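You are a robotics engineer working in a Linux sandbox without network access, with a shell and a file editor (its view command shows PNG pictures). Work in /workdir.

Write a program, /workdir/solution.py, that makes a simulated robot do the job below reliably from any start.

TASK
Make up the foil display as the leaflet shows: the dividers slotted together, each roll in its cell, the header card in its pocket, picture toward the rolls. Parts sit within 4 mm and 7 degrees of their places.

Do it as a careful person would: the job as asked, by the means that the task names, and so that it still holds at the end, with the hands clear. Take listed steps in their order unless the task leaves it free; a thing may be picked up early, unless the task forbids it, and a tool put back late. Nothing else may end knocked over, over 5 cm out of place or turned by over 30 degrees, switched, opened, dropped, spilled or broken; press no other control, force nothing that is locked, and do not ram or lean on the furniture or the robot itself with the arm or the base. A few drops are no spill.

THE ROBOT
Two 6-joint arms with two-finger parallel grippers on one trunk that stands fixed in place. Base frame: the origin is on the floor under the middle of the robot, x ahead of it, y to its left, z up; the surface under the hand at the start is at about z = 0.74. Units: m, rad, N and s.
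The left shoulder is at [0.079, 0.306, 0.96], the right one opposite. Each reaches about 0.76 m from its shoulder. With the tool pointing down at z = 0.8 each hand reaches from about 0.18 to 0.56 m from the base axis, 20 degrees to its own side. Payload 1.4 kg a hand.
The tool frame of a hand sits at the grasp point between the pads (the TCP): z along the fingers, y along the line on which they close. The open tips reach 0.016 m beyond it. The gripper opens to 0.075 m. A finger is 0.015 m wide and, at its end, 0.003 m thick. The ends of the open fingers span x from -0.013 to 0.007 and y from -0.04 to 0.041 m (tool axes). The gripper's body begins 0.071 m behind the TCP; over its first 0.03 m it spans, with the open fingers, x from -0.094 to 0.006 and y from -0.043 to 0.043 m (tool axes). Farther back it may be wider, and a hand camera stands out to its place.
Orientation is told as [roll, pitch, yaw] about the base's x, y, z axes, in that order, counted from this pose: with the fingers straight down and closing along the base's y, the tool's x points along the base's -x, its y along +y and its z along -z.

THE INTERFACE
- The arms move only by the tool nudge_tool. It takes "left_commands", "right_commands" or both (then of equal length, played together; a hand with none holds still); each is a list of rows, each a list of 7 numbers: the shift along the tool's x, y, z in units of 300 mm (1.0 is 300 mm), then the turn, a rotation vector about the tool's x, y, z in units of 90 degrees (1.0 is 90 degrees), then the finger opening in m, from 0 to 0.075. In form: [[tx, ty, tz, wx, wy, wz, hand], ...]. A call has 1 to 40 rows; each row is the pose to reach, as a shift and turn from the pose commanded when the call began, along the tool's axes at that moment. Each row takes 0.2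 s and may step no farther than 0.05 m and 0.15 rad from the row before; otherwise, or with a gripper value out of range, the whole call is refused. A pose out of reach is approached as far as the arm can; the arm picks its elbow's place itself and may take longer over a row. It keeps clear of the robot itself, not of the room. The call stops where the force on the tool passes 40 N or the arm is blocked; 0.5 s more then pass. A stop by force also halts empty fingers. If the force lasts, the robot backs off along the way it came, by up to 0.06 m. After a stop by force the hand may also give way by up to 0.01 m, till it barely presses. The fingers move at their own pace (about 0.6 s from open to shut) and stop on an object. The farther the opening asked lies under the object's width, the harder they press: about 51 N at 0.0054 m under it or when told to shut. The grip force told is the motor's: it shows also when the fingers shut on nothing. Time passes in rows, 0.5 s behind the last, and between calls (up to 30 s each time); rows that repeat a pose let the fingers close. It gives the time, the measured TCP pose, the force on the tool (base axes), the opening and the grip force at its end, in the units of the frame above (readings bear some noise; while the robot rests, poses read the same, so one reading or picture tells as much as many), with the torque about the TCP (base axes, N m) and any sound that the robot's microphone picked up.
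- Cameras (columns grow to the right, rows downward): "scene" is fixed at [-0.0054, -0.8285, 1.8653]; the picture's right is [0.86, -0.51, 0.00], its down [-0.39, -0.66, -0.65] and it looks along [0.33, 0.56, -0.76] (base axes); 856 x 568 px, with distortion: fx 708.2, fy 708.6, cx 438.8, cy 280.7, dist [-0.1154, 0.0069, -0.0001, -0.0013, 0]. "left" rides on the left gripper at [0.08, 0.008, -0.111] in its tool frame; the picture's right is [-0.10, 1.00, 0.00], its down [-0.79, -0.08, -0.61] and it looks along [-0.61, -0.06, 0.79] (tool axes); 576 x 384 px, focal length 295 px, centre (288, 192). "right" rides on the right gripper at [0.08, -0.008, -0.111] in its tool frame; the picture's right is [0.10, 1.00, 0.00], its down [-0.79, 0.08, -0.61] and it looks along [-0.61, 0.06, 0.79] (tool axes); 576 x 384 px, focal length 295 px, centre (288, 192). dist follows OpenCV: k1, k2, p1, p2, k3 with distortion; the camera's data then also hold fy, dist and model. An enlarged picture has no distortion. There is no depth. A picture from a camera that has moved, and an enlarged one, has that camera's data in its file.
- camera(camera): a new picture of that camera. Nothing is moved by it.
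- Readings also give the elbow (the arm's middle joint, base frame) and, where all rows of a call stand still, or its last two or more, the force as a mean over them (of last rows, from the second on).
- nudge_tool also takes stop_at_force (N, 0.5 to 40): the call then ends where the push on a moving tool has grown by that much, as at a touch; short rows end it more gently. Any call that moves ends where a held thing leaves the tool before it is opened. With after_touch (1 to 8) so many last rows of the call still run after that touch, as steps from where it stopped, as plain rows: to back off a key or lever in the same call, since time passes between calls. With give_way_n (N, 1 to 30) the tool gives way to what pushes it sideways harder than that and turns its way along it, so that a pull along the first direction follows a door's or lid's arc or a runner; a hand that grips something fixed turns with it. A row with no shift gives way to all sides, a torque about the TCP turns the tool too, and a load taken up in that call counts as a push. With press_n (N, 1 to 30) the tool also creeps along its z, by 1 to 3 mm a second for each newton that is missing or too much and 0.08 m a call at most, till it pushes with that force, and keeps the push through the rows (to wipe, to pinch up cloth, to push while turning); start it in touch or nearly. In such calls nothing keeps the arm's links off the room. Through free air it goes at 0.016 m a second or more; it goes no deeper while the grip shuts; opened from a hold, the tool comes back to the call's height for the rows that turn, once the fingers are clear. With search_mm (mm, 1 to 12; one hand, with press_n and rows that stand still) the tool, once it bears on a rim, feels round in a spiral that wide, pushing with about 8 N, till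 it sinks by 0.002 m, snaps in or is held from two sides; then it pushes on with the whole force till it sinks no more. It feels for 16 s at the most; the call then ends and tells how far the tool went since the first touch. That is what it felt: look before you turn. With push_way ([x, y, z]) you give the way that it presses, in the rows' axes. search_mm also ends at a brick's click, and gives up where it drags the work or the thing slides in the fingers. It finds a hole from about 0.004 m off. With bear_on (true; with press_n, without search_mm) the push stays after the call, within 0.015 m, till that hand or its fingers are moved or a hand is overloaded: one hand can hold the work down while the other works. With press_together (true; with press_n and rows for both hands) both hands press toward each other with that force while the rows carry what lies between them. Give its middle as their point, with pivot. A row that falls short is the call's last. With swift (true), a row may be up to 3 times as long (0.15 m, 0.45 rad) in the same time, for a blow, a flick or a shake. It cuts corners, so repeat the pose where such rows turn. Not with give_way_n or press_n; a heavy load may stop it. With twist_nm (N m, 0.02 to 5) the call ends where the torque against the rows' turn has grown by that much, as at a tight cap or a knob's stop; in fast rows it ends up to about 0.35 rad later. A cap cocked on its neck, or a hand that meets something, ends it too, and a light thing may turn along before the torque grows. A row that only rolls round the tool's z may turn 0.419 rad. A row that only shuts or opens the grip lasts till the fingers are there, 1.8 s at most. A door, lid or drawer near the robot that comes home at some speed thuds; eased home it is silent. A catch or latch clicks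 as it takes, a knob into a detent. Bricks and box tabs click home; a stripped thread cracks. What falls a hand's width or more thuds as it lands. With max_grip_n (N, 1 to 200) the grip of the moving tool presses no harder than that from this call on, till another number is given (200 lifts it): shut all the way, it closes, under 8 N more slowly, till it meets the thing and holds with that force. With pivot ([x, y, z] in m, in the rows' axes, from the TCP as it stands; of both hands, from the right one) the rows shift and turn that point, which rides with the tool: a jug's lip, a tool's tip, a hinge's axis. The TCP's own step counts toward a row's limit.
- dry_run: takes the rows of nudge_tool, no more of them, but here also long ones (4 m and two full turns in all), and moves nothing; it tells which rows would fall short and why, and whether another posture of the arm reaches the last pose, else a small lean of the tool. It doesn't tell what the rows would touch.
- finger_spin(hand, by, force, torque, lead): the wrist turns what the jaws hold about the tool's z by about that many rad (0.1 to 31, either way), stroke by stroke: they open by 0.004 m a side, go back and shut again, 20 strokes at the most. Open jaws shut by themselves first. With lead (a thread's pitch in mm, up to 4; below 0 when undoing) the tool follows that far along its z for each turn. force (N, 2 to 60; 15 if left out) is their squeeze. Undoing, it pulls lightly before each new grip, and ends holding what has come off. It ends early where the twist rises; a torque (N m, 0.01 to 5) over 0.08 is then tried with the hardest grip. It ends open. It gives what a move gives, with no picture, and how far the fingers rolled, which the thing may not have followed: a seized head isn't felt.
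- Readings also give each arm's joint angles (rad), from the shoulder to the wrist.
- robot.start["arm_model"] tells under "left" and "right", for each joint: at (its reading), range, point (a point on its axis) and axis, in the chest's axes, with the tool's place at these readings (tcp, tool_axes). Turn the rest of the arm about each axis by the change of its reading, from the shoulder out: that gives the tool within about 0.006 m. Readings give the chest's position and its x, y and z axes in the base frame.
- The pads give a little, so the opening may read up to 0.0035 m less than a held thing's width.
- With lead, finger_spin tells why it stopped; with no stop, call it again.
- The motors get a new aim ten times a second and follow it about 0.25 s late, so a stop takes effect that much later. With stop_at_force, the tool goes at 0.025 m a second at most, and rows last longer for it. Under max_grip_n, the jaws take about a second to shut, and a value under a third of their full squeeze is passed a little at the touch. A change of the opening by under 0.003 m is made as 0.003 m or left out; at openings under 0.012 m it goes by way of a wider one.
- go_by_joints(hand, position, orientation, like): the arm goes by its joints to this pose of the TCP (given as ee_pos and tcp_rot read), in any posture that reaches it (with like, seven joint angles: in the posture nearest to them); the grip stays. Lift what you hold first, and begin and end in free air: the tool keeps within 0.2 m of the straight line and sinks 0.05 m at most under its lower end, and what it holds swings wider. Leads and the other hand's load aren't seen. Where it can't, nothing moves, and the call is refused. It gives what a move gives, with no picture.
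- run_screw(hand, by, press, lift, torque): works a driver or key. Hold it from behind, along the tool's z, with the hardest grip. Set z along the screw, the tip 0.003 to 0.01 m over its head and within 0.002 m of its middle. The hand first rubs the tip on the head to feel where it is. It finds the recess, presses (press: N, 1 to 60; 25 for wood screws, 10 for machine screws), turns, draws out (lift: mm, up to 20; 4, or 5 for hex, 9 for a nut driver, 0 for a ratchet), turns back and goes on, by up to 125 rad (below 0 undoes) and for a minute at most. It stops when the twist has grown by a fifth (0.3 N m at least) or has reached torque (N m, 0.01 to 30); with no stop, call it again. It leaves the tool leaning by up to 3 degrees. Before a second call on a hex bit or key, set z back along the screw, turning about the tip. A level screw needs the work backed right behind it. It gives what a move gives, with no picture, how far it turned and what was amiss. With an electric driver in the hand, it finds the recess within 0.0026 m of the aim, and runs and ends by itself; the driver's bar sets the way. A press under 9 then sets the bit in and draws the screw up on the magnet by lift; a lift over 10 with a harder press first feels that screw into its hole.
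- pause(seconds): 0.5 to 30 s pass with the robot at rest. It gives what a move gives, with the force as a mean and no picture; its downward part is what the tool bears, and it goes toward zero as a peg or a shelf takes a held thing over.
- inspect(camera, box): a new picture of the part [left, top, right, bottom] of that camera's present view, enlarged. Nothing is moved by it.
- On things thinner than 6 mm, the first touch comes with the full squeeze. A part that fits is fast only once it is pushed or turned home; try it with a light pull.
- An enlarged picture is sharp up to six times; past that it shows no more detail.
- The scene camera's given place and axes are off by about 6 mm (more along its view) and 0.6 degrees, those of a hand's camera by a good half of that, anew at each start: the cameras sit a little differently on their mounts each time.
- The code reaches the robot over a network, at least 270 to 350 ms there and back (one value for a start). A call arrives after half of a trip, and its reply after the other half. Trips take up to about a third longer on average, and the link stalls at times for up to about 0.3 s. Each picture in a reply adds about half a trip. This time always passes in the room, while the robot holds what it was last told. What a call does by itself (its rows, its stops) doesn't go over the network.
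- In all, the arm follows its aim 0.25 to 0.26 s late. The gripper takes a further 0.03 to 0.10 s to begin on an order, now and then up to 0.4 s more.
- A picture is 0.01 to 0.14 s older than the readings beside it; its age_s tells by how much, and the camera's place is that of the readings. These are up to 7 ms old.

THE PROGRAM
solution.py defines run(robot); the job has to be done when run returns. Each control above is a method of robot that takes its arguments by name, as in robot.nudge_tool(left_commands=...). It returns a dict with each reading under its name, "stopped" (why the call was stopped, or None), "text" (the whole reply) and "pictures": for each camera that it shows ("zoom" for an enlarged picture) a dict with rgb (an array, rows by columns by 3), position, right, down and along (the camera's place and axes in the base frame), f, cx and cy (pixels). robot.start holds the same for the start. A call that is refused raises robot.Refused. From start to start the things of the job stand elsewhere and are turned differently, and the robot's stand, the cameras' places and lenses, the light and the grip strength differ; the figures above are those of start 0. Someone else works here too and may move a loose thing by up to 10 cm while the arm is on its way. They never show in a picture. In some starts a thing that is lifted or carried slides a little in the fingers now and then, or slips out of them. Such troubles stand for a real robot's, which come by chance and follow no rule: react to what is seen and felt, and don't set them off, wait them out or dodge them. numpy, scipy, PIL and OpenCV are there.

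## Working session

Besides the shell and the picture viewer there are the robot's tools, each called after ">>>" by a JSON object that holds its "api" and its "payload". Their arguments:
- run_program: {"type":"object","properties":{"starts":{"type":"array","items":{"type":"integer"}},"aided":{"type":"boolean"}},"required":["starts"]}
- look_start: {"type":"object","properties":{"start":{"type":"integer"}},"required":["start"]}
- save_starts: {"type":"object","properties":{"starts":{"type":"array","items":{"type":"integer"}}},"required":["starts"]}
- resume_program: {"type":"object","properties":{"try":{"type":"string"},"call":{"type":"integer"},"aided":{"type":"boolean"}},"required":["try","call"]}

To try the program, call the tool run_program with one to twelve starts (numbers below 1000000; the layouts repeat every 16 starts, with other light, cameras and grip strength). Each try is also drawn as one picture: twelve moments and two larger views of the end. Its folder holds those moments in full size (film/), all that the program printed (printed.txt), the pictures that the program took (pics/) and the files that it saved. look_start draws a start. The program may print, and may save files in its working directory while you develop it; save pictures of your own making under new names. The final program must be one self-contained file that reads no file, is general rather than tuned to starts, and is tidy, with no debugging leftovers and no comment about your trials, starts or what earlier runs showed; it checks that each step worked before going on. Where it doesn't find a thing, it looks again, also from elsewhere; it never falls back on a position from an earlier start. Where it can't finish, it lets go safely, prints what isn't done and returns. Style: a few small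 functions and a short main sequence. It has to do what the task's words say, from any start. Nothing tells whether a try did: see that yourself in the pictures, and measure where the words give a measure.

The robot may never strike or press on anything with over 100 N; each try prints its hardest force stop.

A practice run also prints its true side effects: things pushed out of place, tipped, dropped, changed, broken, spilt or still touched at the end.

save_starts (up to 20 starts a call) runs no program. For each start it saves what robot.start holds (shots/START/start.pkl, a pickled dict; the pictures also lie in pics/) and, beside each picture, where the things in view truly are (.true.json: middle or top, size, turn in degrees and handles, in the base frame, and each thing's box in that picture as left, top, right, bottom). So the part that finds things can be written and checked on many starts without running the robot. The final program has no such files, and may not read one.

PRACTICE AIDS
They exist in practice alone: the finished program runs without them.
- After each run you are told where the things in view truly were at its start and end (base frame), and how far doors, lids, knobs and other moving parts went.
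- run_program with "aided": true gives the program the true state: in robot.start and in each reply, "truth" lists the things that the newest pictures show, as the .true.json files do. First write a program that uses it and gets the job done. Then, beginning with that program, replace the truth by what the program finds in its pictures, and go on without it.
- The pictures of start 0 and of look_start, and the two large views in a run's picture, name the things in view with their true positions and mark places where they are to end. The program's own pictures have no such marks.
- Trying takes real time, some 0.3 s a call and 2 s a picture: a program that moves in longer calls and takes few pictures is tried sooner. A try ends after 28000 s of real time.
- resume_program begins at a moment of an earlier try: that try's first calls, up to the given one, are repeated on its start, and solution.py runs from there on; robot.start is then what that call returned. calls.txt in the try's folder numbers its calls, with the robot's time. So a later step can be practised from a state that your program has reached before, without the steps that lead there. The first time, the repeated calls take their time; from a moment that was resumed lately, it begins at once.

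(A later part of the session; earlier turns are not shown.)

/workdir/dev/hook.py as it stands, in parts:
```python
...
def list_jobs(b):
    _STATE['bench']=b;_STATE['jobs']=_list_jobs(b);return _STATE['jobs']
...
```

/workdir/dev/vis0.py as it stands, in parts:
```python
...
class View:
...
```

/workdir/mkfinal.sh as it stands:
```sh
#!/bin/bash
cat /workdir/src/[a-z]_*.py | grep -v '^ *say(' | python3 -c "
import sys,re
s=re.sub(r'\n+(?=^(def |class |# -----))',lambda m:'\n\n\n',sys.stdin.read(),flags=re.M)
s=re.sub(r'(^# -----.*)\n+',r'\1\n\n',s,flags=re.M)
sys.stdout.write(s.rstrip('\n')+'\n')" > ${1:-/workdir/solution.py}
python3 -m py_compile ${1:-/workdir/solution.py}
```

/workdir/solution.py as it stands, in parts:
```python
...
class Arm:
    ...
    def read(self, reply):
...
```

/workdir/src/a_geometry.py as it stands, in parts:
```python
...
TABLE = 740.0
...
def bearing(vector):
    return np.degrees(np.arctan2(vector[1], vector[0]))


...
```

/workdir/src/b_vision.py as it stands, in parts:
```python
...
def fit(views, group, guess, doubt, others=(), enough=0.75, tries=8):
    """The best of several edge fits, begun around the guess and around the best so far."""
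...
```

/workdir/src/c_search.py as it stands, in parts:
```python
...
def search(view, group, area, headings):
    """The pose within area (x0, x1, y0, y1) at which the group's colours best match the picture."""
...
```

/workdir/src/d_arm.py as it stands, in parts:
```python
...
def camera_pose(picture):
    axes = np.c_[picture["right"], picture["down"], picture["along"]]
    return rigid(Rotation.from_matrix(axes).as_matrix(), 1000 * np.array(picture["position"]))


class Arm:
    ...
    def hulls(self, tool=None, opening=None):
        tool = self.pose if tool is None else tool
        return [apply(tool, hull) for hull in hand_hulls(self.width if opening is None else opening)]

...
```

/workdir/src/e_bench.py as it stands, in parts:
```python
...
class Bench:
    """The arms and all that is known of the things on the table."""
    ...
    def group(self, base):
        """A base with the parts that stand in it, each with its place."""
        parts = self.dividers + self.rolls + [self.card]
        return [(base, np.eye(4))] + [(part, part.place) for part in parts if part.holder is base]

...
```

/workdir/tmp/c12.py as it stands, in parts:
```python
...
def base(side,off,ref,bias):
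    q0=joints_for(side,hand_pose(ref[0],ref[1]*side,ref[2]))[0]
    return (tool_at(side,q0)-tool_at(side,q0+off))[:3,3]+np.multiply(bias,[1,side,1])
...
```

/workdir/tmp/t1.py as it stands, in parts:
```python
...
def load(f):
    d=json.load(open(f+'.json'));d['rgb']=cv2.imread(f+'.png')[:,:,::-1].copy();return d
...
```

```bash
cd /workdir; ./mkfinal.sh; cp solution.py tmp/final_v4.py; rm -rf tmp/src_v12; cp -r src tmp/src_v12; wc -l solution.py; awk 'length>120' solution.py; grep -n "say(\|_STATE\|truth\|open(\|pickle" solution.py; cd tmp; python3 - <<'E'
import ast,builtins,re,collections
s=open('../solution.py').read();g={};exec(s,g)
t=ast.parse(s)
names=collections.Counter(re.findall(r'[A-Za-z_]\w*',s))
for n in ast.walk(t):
    if isinstance(n,(ast.FunctionDef,ast.ClassDef)) and names[n.name]<2: print('unused',n.name)
for n in t.body:
    if isinstance(n,ast.Assign):
        for m in ast.walk(n.targets[0]):
            if isinstance(m,ast.Name) and names[m.id]<2: print('unused',m.id)
import symtable
def walk(tb):
    for sy in tb.get_symbols():
        if sy.is_global() and sy.is_referenced() and sy.get_name() not in g and not hasattr(builtins,sy.get_name()): print('undefined',sy.get_name(),tb.get_name())
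    for c in tb.get_children(): walk(c)
walk(symtable.symtable(s,'s','exec'))
print('ok')
E
```

```text
1772 solution.py
unused run
ok
```

>>> {"api": "run_program", "payload": {"starts": [125,126,127,128,129]}}

```text
start 125: the program ran to its end; ended at 1398 s after 708 calls; force stops 0; side effects: none; picture: runs/072_start125/film.png
truly, at the start (base frame, m): display box middle [0.513, -0.01, 0.762], turned -119.0 degrees; slotted divider middle [0.446, 0.204, 0.766], turned -86.0 degrees; slotted divider middle [0.491, 0.207, 0.766], turned -86.0 degrees; slotted divider middle [0.536, 0.21, 0.766], turned -86.0 degrees; slotted divider middle [0.58, 0.213, 0.766], turned -86.0 degrees; header card middle [0.623, 0.216, 0.821], turned -86.0 degrees; gold foil roll middle [0.536, -0.339, 0.772], turned -91.0 degrees; silver foil roll middle [0.405, -0.149, 0.772], turned -120.0 degrees; orange foil roll middle [0.687, -0.249, 0.772], turned -120.0 degrees; red foil roll middle [0.438, -0.306, 0.772], turned -109.0 degrees; pink foil roll middle [0.618, -0.208, 0.772], turned -63.0 degrees; purple foil roll middle [0.543, -0.224, 0.772], turned -89.0 degrees; blue foil roll middle [0.336, -0.135, 0.772], turned -67.0 degrees; green foil roll middle [0.619, -0.3, 0.772], turned -119.0 degrees; black foil roll middle [0.54, -0.168, 0.772], turned -95.0 degrees; small letter t block middle [0.42, 0.54, 0.752], turned -98.0 degrees
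truly, at the end (base frame, m): display box middle [0.559, 0.054, 0.762], turned -118.0 degrees; slotted divider middle [0.574, 0.046, 0.764], turned -118.0 degrees; slotted divider middle [0.536, 0.066, 0.764], turned -118.0 degrees; slotted divider middle [0.545, 0.037, 0.764], turned -28.0 degrees; slotted divider middle [0.565, 0.075, 0.764], turned -28.0 degrees; header card middle [0.616, 0.025, 0.819], turned -118.0 degrees; gold foil roll middle [0.614, 0.075, 0.776], turned -71.0 degrees; silver foil roll middle [0.592, 0.034, 0.776], turned -128.0 degrees; orange foil roll middle [0.571, -0.002, 0.776], turned -147.0 degrees; red foil roll middle [0.575, 0.094, 0.776], turned -91.0 degrees; pink foil roll middle [0.555, 0.056, 0.776], turned -56.0 degrees; purple foil roll middle [0.534, 0.018, 0.776], turned -127.0 degrees; blue foil roll middle [0.539, 0.113, 0.776], turned -75.0 degrees; green foil roll middle [0.516, 0.077, 0.776], turned -107.0 degrees; black foil roll middle [0.497, 0.038, 0.776], turned -93.0 degrees; small letter t block middle [0.42, 0.54, 0.752], turned -98.0 degrees
Not done: the box cannot be pushed back.
The display is made up.

start 126: the program ran to its end; ended at 2158 s after 1069 calls; force stops 0; side effects: none; picture: runs/072_start126/film.png
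truly, at the start (base frame, m): display box middle [0.578, 0.012, 0.762], turned -117.0 degrees; slotted divider middle [0.418, 0.285, 0.766], turned -119.0 degrees; slotted divider middle [0.458, 0.263, 0.766], turned -119.0 degrees; slotted divider middle [0.497, 0.241, 0.766], turned -119.0 degrees; slotted divider middle [0.536, 0.22, 0.766], turned -119.0 degrees; header card middle [0.574, 0.199, 0.821], turned -119.0 degrees; gold foil roll middle [0.532, -0.343, 0.772], turned -117.0 degrees; silver foil roll middle [0.367, -0.155, 0.772], turned -114.0 degrees; orange foil roll middle [0.705, -0.119, 0.772], turned -86.0 degrees; red foil roll middle [0.365, -0.244, 0.772], turned -95.0 degrees; pink foil roll middle [0.645, -0.141, 0.772], turned -74.0 degrees; purple foil roll middle [0.609, -0.244, 0.772], turned -91.0 degrees; blue foil roll middle [0.47, -0.252, 0.772], turned -62.0 degrees; green foil roll middle [0.672, -0.286, 0.772], turned -96.0 degrees; black foil roll middle [0.518, -0.175, 0.772], turned -105.0 degrees; small letter t block middle [0.42, 0.54, 0.752], turned -98.0 degrees
truly, at the end (base frame, m): display box middle [0.571, 0.015, 0.762], turned -118.0 degrees; slotted divider middle [0.586, 0.008, 0.764], turned 63.0 degrees; slotted divider middle [0.549, 0.027, 0.764], turned 62.0 degrees; slotted divider middle [0.558, -0.002, 0.764], turned -26.0 degrees; slotted divider middle [0.578, 0.036, 0.764], turned -27.0 degrees; header card middle [0.628, -0.014, 0.819], turned -118.0 degrees; gold foil roll middle [0.626, 0.036, 0.776], turned -95.0 degrees; silver foil roll middle [0.603, -0.001, 0.776], turned 112.0 degrees; orange foil roll middle [0.587, -0.041, 0.776], turned -88.0 degrees; red foil roll middle [0.589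, 0.056, 0.776], turned -101.0 degrees; pink foil roll middle [0.568, 0.02, 0.776], turned -55.0 degrees; purple foil roll middle [0.548, -0.021, 0.776], turned -80.0 degrees; blue foil roll middle [0.552, 0.073, 0.776], turned -49.0 degrees; green foil roll middle [0.531, 0.034, 0.776], turned -89.0 degrees; black foil roll middle [0.512, -0.002, 0.776], turned -105.0 degrees; slotted rest middle [0.469, 0.259, 0.749], turned -119.0 degrees
Trying again: something slipped from the right hand.
Trying again: something slipped from the right hand.
The display is made up.

start 127: the program ran to its end; ended at 1278 s after 685 calls; force stops 0; side effects: none; picture: runs/072_start127/film.png
truly, at the start (base frame, m): display box middle [0.444, -0.084, 0.762], turned -110.0 degrees; slotted divider middle [0.394, 0.256, 0.766], turned -109.0 degrees; slotted divider middle [0.437, 0.241, 0.766], turned -109.0 degrees; slotted divider middle [0.479, 0.227, 0.766], turned -109.0 degrees; slotted divider middle [0.522, 0.212, 0.766], turned -109.0 degrees; header card middle [0.562, 0.198, 0.821], turned -109.0 degrees; gold foil roll middle [0.451, -0.378, 0.772], turned -80.0 degrees; silver foil roll middle [0.303, -0.12, 0.772], turned -80.0 degrees; orange foil roll middle [0.576, -0.266, 0.772], turned -78.0 degrees; red foil roll middle [0.304, -0.239, 0.772], turned -71.0 degrees; pink foil roll middle [0.586, -0.185, 0.772], turned -85.0 degrees; purple foil roll middle [0.452, -0.317, 0.772], turned -91.0 degrees; blue foil roll middle [0.371, -0.31, 0.772], turned -98.0 degrees; green foil roll middle [0.636, -0.377, 0.772], turned -64.0 degrees; black foil roll middle [0.46, -0.256, 0.772], turned -65.0 degrees; slotted rest middle [0.479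, 0.227, 0.749], turned -109.0 degrees
truly, at the end (base frame, m): display box middle [0.414, -0.083, 0.762], turned -96.0 degrees; slotted divider middle [0.431, -0.084, 0.764], turned -97.0 degrees; slotted divider middle [0.388, -0.08, 0.764], turned -96.0 degrees; slotted divider middle [0.408, -0.103, 0.764], turned -7.0 degrees; slotted divider middle [0.412, -0.061, 0.764], turned -7.0 degrees; header card middle [0.477, -0.089, 0.819], turned -96.0 degrees; gold foil roll middle [0.456, -0.043, 0.776], turned 24.0 degrees; silver foil roll middle [0.452, -0.086, 0.776], turned -77.0 degrees; orange foil roll middle [0.446, -0.13, 0.776], turned -36.0 degrees; red foil roll middle [0.415, -0.04, 0.776], turned -75.0 degrees; pink foil roll middle [0.41, -0.082, 0.776], turned -59.0 degrees; purple foil roll middle [0.403, -0.125, 0.776], turned -99.0 degrees; blue foil roll middle [0.373, -0.034, 0.776], turned -56.0 degrees; green foil roll middle [0.367, -0.076, 0.776], turned -19.0 degrees; black foil roll middle [0.362, -0.119, 0.776], turned -34.0 degrees; small letter t block middle [0.37, 0.49, 0.752], turned -98.0 degrees
The display is made up.

start 128: the program ran to its end; ended at 1313 s after 700 calls; force stops 0; side effects: none; picture: runs/072_start128/film.png
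truly, at the start (base frame, m): display box middle [0.467, -0.068, 0.762], turned -76.0 degrees; slotted divider middle [0.436, 0.237, 0.766], turned -94.0 degrees; slotted divider middle [0.481, 0.233, 0.766], turned -94.0 degrees; slotted divider middle [0.526, 0.23, 0.766], turned -94.0 degrees; slotted divider middle [0.571, 0.227, 0.766], turned -94.0 degrees; header card middle [0.613, 0.224, 0.821], turned -94.0 degrees; gold foil roll middle [0.456, -0.346, 0.772], turned -104.0 degrees; silver foil roll middle [0.386, -0.201, 0.772], turned -101.0 degrees; orange foil roll middle [0.628, -0.21, 0.772], turned -84.0 degrees; red foil roll middle [0.331, -0.389, 0.772], turned -82.0 degrees; pink foil roll middle [0.608, -0.15, 0.772], turned -75.0 degrees; purple foil roll middle [0.545, -0.216, 0.772], turned -58.0 degrees; blue foil roll middle [0.311, -0.168, 0.772], turned -101.0 degrees; green foil roll middle [0.596, -0.386, 0.772], turned -122.0 degrees; black foil roll middle [0.45, -0.208, 0.772], turned -118.0 degrees; small letter t block middle [0.37, 0.49, 0.752], turned -98.0 degrees
truly, at the end (base frame, m): display box middle [0.461, -0.068, 0.762], turned -75.0 degrees; slotted divider middle [0.477, -0.064, 0.764], turned -75.0 degrees; slotted divider middle [0.436, -0.075, 0.764], turned -74.0 degrees; slotted divider middle [0.463, -0.09, 0.764], turned 14.0 degrees; slotted divider middle [0.451, -0.049, 0.764], turned 15.0 degrees; header card middle [0.522, -0.051, 0.819], turned -74.0 degrees; gold foil roll middle [0.487, -0.016, 0.776], turned -35.0 degrees; silver foil roll middle [0.496, -0.058, 0.776], turned -58.0 degrees; orange foil roll middle [0.507, -0.101, 0.776], turned -55.0 degrees; red foil roll middle [0.448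, -0.028, 0.776], turned -6.0 degrees; pink foil roll middle [0.457, -0.07, 0.776], turned -28.0 degrees; purple foil roll middle [0.467, -0.112, 0.776], turned -12.0 degrees; blue foil roll middle [0.403, -0.04, 0.776], turned -74.0 degrees; green foil roll middle [0.416, -0.079, 0.776], turned -51.0 degrees; black foil roll middle [0.428, -0.122, 0.776], turned -72.0 degrees; small letter t block middle [0.37, 0.49, 0.752], turned -98.0 degrees
The display is made up.

start 129: the program ran to its end; ended at 2004 s after 1042 calls; force stops 0; side effects: none; picture: runs/072_start129/film.png
truly, at the start (base frame, m): display box middle [0.526, -0.031, 0.762], turned -114.0 degrees; slotted divider middle [0.435, 0.19, 0.766], turned -54.0 degrees; slotted divider middle [0.471, 0.217, 0.766], turned -54.0 degrees; slotted divider middle [0.508, 0.243, 0.766], turned -54.0 degrees; slotted divider middle [0.544, 0.269, 0.766], turned -54.0 degrees; header card middle [0.579, 0.294, 0.821], turned -54.0 degrees; gold foil roll middle [0.506, -0.324, 0.772], turned -88.0 degrees; silver foil roll middle [0.365, -0.143, 0.772], turned -69.0 degrees; orange foil roll middle [0.584, -0.217, 0.772], turned -105.0 degrees; red foil roll middle [0.309, -0.217, 0.772], turned -106.0 degrees; pink foil roll middle [0.534, -0.158, 0.772], turned -95.0 degrees; purple foil roll middle [0.518, -0.239, 0.772], turned -127.0 degrees; blue foil roll middle [0.433, -0.252, 0.772], turned -114.0 degrees; green foil roll middle [0.611, -0.342, 0.772], turned -98.0 degrees; black foil roll middle [0.463, -0.163, 0.772], turned -95.0 degrees; slotted rest middle [0.508, 0.243, 0.749], turned -54.0 degrees
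truly, at the end (base frame, m): display box middle [0.512, -0.044, 0.762], turned -115.0 degrees; slotted divider middle [0.527, -0.051, 0.764], turned -115.0 degrees; slotted divider middle [0.489, -0.032, 0.764], turned -115.0 degrees; slotted divider middle [0.499, -0.061, 0.764], turned -25.0 degrees; slotted divider middle [0.517, -0.022, 0.764], turned -25.0 degrees; header card middle [0.571, -0.07, 0.819], turned -115.0 degrees; gold foil roll middle [0.566, -0.02, 0.776], turned -67.0 degrees; silver foil roll middle [0.548, -0.059, 0.776], turned -76.0 degrees; orange foil roll middle [0.528, -0.099, 0.776], turned -95.0 degrees; red foil roll middle [0.525, -0.001, 0.776], turned -132.0 degrees; pink foil roll middle [0.507, -0.043, 0.776], turned -84.0 degrees; purple foil roll middle [0.492, -0.08, 0.776], turned -116.0 degrees; blue foil roll middle [0.487, 0.017, 0.776], turned -100.0 degrees; green foil roll middle [0.469, -0.022, 0.776], turned -12.0 degrees; black foil roll middle [0.451, -0.061, 0.776], turned -94.0 degrees; small letter t block middle [0.37, 0.54, 0.752], turned -98.0 degrees
Trying again: something slipped from the right hand.
Trying again: the green roll is not where it was.
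Trying again: the header card does not go in.
The display is made up.
```

```bash
cd /workdir; cat tmp/chk.py; cat > tmp/rows072.txt <<'E'
125|513 -10 -119|559 54 -118|574 46 764 -118 536 66 764 -118 545 37 764 -28 565 75 764 -28|616 25 819 -118|614 75 776 592 34 776 571 -2 776 575 94 776 555 56 776 534 18 776 539 113 776 516 77 776 497 38 776
126|578 12 -117|571 15 -118|586 8 764 63 549 27 764 62 558 -2 764 -26 578 36 764 -27|628 -14 819 -118|626 36 776 603 -1 776 587 -41 776 589 56 776 568 20 776 548 -21 776 552 73 776 531 34 776 512 -2 776
127|444 -84 -110|414 -83 -96|431 -84 764 -97 388 -80 764 -96 408 -103 764 -7 412 -61 764 -7|477 -89 819 -96|456 -43 776 452 -86 776 446 -130 776 415 -40 776 410 -82 776 403 -125 776 373 -34 776 367 -76 776 362 -119 776
128|467 -68 -76|461 -68 -75|477 -64 764 -75 436 -75 764 -74 463 -90 764 14 451 -49 764 15|522 -51 819 -74|487 -16 776 496 -58 776 507 -101 776 448 -28 776 457 -70 776 467 -112 776 403 -40 776 416 -79 776 428 -122 776
129|526 -31 -114|512 -44 -115|527 -51 764 -115 489 -32 764 -115 499 -61 764 -25 517 -22 764 -25|571 -70 819 -115|566 -20 776 548 -59 776 528 -99 776 525 -1 776 507 -43 776 492 -80 776 487 17 776 469 -22 776 451 -61 776
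E
python3 tmp/chk.py < tmp/rows072.txt; ls runs/072_start125 runs/072_start125/film; ls runs/072_start125/pics | wc -l; tail -75 runs/072_start125/calls.txt | cut -c1-170
```

```text
# rows: start | box0 x y yaw | box x y yaw | 4 dividers (x y z yaw) | card (x y z yaw) | 9 rolls (x y z)
import sys,numpy as np
M,P=-4.4,42.6
for line in sys.stdin:
    if not line.strip(): continue
    n,b0,b,d,c,r=[np.array(s.split(),float) for s in line.split('|')]
    flats=np.r_[d,c].reshape(5,4);r=r.reshape(9,3)
    want=np.array([(M+P/2,0,764),(M-P/2,0,764),(M,-P/2,764),(M,P/2,764),(64.8,0,819)]+[(M+P*(1-i//3),P*(1-i%3),776) for i in range(9)])
    got=np.vstack([flats[:,:3],r]);a=np.radians(b[2]+90);R=np.array([[np.cos(a),-np.sin(a)],[np.sin(a),np.cos(a)]])
    e=np.linalg.norm(np.c_[(got[:,:2]-b[:2])@R,got[:,2]]-want,axis=1)
    ang=np.abs((flats[:,3]-b[2]-[0,0,90,90,0]+90)%180-90);ang[4]=abs((flats[4,3]-b[2]+180)%360-180)
    print('%d flats %.1f rolls %.1f mm, yaw %.0f deg; box moved %.0f mm %.0f deg'%(n[0],e[:5].max(),e[5:].max(),ang.max(),np.linalg.norm(b[:2]-b0[:2]),abs(b[2]-b0[2])))
125 flats 1.4 rolls 2.2 mm, yaw 0 deg; box moved 79 mm 1 deg
126 flats 1.4 rolls 3.4 mm, yaw 2 deg; box moved 8 mm 1 deg
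127 flats 1.6 rolls 2.2 mm, yaw 1 deg; box moved 30 mm 14 deg
128 flats 1.6 rolls 2.6 mm, yaw 1 deg; box moved 6 mm 1 deg
129 flats 1.4 rolls 2.7 mm, yaw 0 deg; box moved 19 mm 1 deg
runs/072_start125:
calls.txt
film
film.png
pics
printed.txt
solution.py

runs/072_start125/film:
00_0s.png
01_41s.png
02_93s.png
03_134s.png
04_224s.png
05_315s.png
06_491s.png
07_681s.png
08_840s.png
09_985s.png
10_1214s.png
11_1398s.png
502
634 1205.6 s nudge_tool
635 1208.5 s nudge_tool
636 1209.0 s dry_run
637 1214.1 s nudge_tool
638 1214.5 s camera
639 1216.5 s dry_run
640 1219.2 s nudge_tool
641 1219.7 s camera
642 1225.6 s dry_run
643 1228.7 s nudge_tool
644 1229.6 s dry_run
645 1230.2 s dry_run
646 1234.7 s nudge_tool
647 1237.0 s nudge_tool
648 1239.1 s nudge_tool
649 1244.0 s nudge_tool
650 1246.9 s nudge_tool
651 1247.2 s dry_run
652 1250.5 s nudge_tool
653 1250.9 s camera
654 1259.4 s dry_run
655 1262.8 s nudge_tool
656 1263.2 s dry_run
657 1263.6 s dry_run
658 1267.8 s nudge_tool
659 1270.1 s nudge_tool
660 1272.2 s nudge_tool
661 1275.5 s nudge_tool
662 1278.2 s nudge_tool
663 1278.6 s dry_run
664 1282.5 s nudge_tool
665 1283.0 s camera
666 1291.4 s dry_run
667 1294.6 s nudge_tool
668 1295.2 s dry_run
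669 1295.5 s dry_run
670 1299.9 s nudge_tool
671 1302.0 s nudge_tool
672 1304.3 s nudge_tool
673 1307.2 s nudge_tool
674 1309.8 s nudge_tool
675 1310.2 s dry_run
676 1313.8 s nudge_tool
677 1314.1 s camera
678 1322.0 s dry_run
679 1325.5 s nudge_tool
680 1326.0 s dry_run
681 1326.4 s dry_run
682 1330.9 s nudge_tool
683 1333.2 s nudge_tool
684 1335.6 s nudge_tool
685 1338.3 s nudge_tool
686 1341.0 s nudge_tool
687 1341.3 s dry_run
688 1344.9 s nudge_tool
689 1345.3 s camera
690 1353.5 s dry_run
691 1357.0 s nudge_tool
692 1357.5 s dry_run
693 1361.0 s nudge_tool
694 1361.4 s camera
695 1369.2 s dry_run
696 1371.8 s nudge_tool
697 1372.2 s inspect
698 1375.9 s dry_run
699 1379.4 s nudge_tool
700 1379.8 s inspect
701 1384.3 s dry_run
702 1387.8 s nudge_tool
703 1388.2 s inspect
704 1389.2 s dry_run
705 1392.7 s nudge_tool
706 1393.0 s inspect
707 1394.3 s dry_run
708 1397.8 s nudge_tool
```

View /workdir/runs/072_start125/film.png

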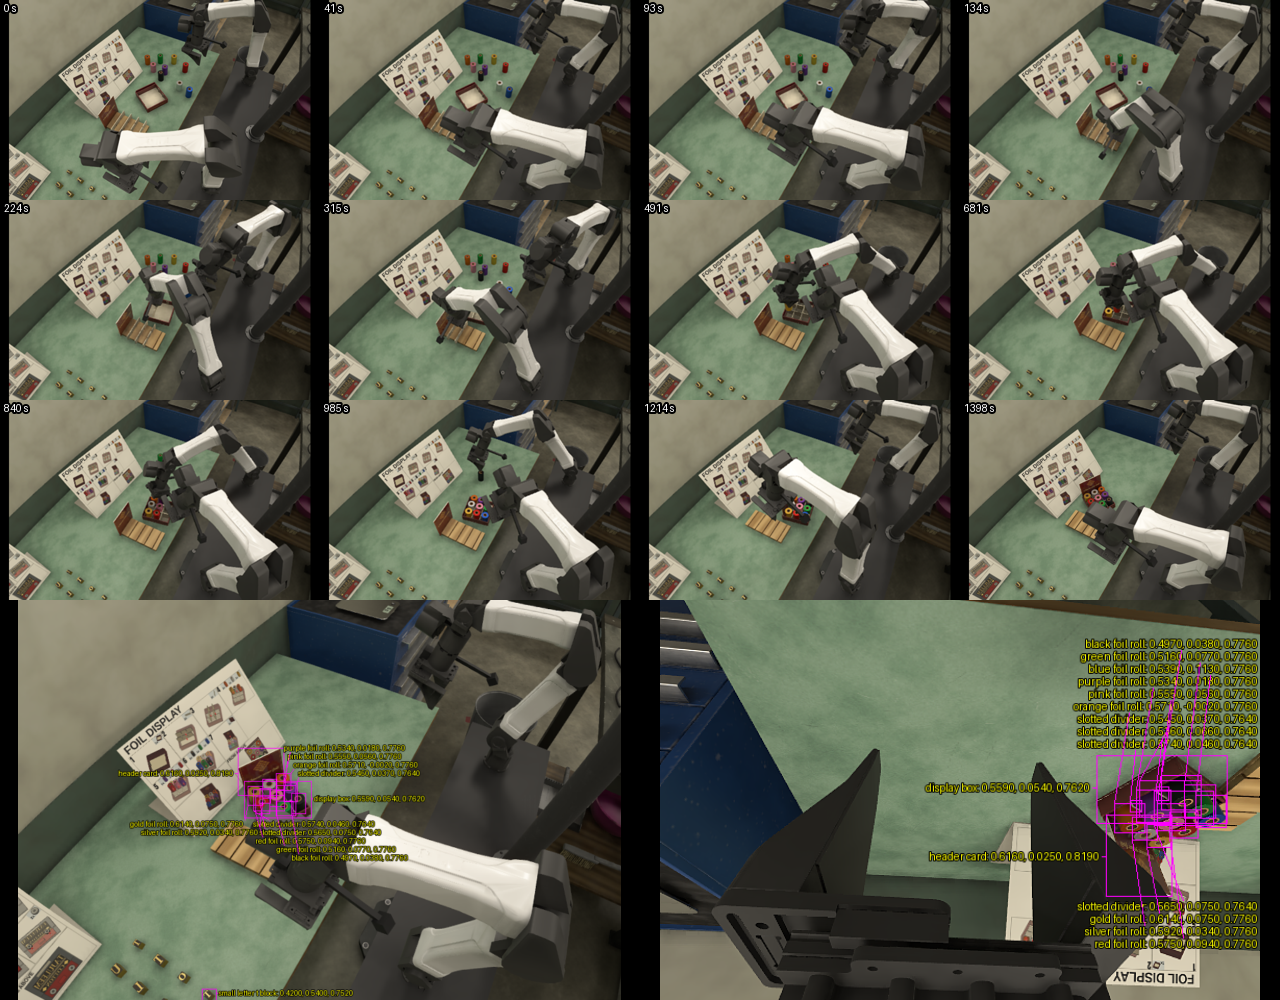

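```bash
cd /workdir; python3 - <<'E'
import cv2,numpy as np
f=['00_0s','01_41s','02_93s','11_1398s'];I=[cv2.imread(f'runs/072_start125/film/{n}.png') for n in f];print(I[0].shape)
h,w=I[0].shape[:2]
C=[cv2.resize(i[int(.25*h):int(.75*h),int(.22*w):int(.65*w)],None,fx=1.8,fy=1.8,interpolation=cv2.INTER_CUBIC) for i in I]
cv2.imwrite('tmp/s125.png',np.vstack([np.hstack(C[:2]),np.hstack(C[2:])]))
E
ls runs/072_start125/pics | head -60 | tr '\n' ' '; ls runs/072_start125/pics | tail -30 | tr '\n' ' '
```

```text
(400, 640, 3)
000_left.json 000_left.png 000_right.json 000_right.png 000_scene.json 000_scene.png 006_right.json 006_right.png 009_zoom.json 009_zoom.png 013_zoom.json 013_zoom.png 016_zoom.json 016_zoom.png 020_zoom.json 020_zoom.png 023_zoom.json 023_zoom.png 027_zoom.json 027_zoom.png 031_zoom.json 031_zoom.png 037_left.json 037_left.png 041_zoom.json 041_zoom.png 045_zoom.json 045_zoom.png 048_zoom.json 048_zoom.png 052_zoom.json 052_zoom.png 055_zoom.json 055_zoom.png 059_zoom.json 059_zoom.png 063_zoom.json 063_zoom.png 067_left.json 067_left.png 073_right.json 073_right.png 074_zoom.json 074_zoom.png 078_right.json 078_right.png 079_zoom.json 079_zoom.png 082_right.json 082_right.png 084_zoom.json 084_zoom.png 087_right.json 087_right.png 089_zoom.json 089_zoom.png 092_right.json 092_right.png 093_zoom.json 093_zoom.png 673_zoom.json 673_zoom.png 676_zoom.json 676_zoom.png 679_zoom.json 679_zoom.png 684_left.json 684_left.png 697_left.json 697_left.png 700_left.json 700_left.png 712_left.json 712_left.png 725_left.json 725_left.png 737_left.json 737_left.png 749_left.json 749_left.png 755_left.json 755_left.png 758_zoom.json 758_zoom.png 761_zoom.json 761_zoom.png 764_zoom.json 764_zoom.png 767_zoom.json 767_zoom.png 
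```

View /workdir/tmp/s125.png

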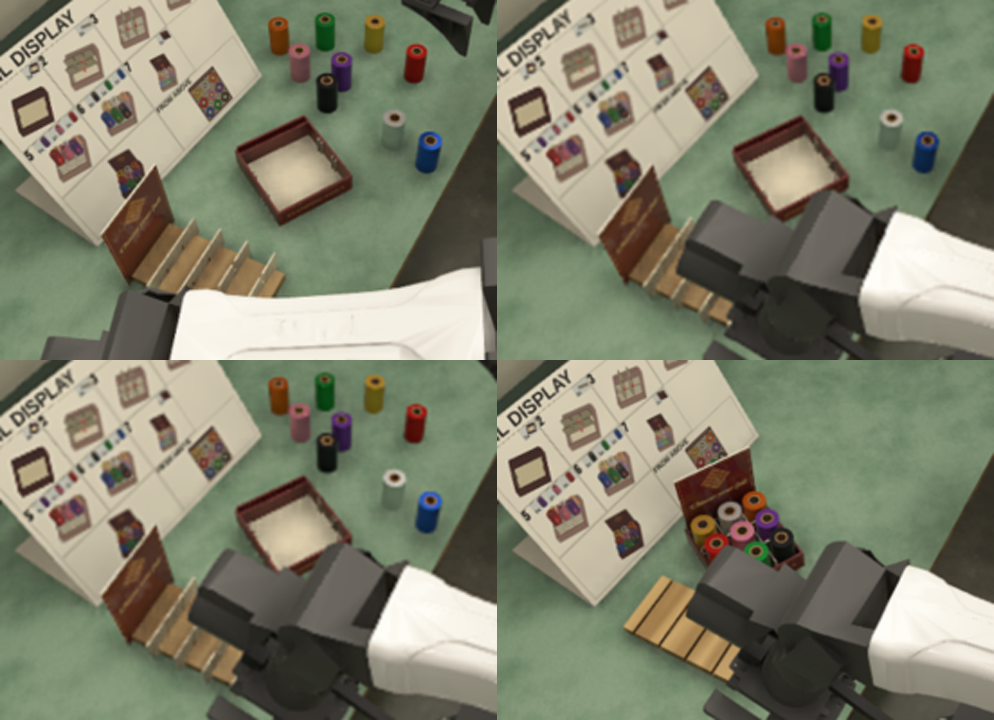

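```bash
cd /workdir; cat runs/072_start125/pics/684_left.json | head -c 600; echo; cat > tmp/trace125.py <<'E'
import json,sys
exec(open('/workdir/tmp/final_v4.py').read())
np.set_printoptions(precision=1,suppress=True,linewidth=200)
import pickle,glob
class R: start=pickle.load(open(sorted(glob.glob('/workdir/shots/*/start.pkl'))[0],'rb'))
b=Bench(R);J=list_jobs(b)
for j in J: j.part.holder,j.part.place=b.box,j.seat
D='/workdir/runs/072_start125/pics/';ims=[]
for n in ('067','684','697','700','712','725','737','749','755'):
    p=json.load(open(D+n+'_left.json'));im=cv2.imread(D+n+'_left.png');p['rgb']=im[...,::-1]
    cam=camera_pose(p);tool=cam@inv(b.left.mount)
    v=View(p,cam,b.left.hulls(tool,75));out=[]
    for base,across in((b.box,0),(b.rest,250)):
        grp=b.group(base) if n!='067' else [(base,np.eye(4))]
        g,s=search(v,grp,(270,700,across-200,across+200),range(-64,65,8))
        w,q=fit([v],grp,g,(15,15,25,5,5,5),tries=8)
        # slide along the ray to table height
        e=cam[:3,3];m=e+(w[:3,3]-e)*(TABLE-e[2])/(w[2,3]-e[2])
        out.append('%s s%.2f q%.2f %s yaw %.0f'%(base.name,s,q,w[:3,3],bearing(w[:,0])))
    print(n,*out,flush=True);cv2.putText(im,n,(5,25),0,1,(0,255,255),2);ims.append(cv2.resize(im,None,fx=.75,fy=.75))
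cv2.imwrite('/workdir/tmp/t125.png',np.vstack([np.hstack(ims[i:i+3]) for i in(0,3,6)]))
E
python3 tmp/trace125.py
```

```text
{"position": [0.2032, 0.2622, 1.1187], "right": [0.3458, 0.9363, 0.0626], "down": [0.5419, -0.2537, 0.8012], "along": [0.766, -0.2431, -0.5951], "f": 294.9, "cx": 288.0, "cy": 192.0, "age_s": 0.104}
067 box s0.82 q0.85 [520.7   5.7 726.6] yaw -29 rest s0.49 q0.09 [493.2 263.  741.4] yaw 76
684 box s0.65 q0.80 [440.4  67.6 735.9] yaw 13 rest s0.91 q0.98 [456.  219.4 738.2] yaw 3
697 box s0.61 q0.69 [438.7  66.  730.6] yaw 12 rest s0.89 q0.99 [538.1 219.6 738. ] yaw 2
700 box s0.67 q0.77 [446.9  57.8 742.9] yaw 12 rest s0.87 q0.99 [546.1 211.8 748.6] yaw 2
712 box s0.67 q0.73 [509.1  76.8 739.9] yaw -8 rest s0.79 q0.97 [543.4 212.7 745.4] yaw 2
725 box s0.68 q0.68 [533.7  73.  739.4] yaw -17 rest s0.74 q0.97 [543.1 212.5 744.3] yaw 2
737 box s0.70 q0.69 [553.6  66.6 738.9] yaw -23 rest s0.70 q1.00 [542.6 210.9 743.4] yaw 1
749 box s0.68 q0.66 [572.4  61.3 738.9] yaw -28 rest s0.65 q1.00 [543.1 212.5 743.1] yaw 2
755 box s0.67 q0.67 [572.3  61.3 738.8] yaw -28 rest s0.66 q0.99 [543.2 212.6 742.6] yaw 2
```

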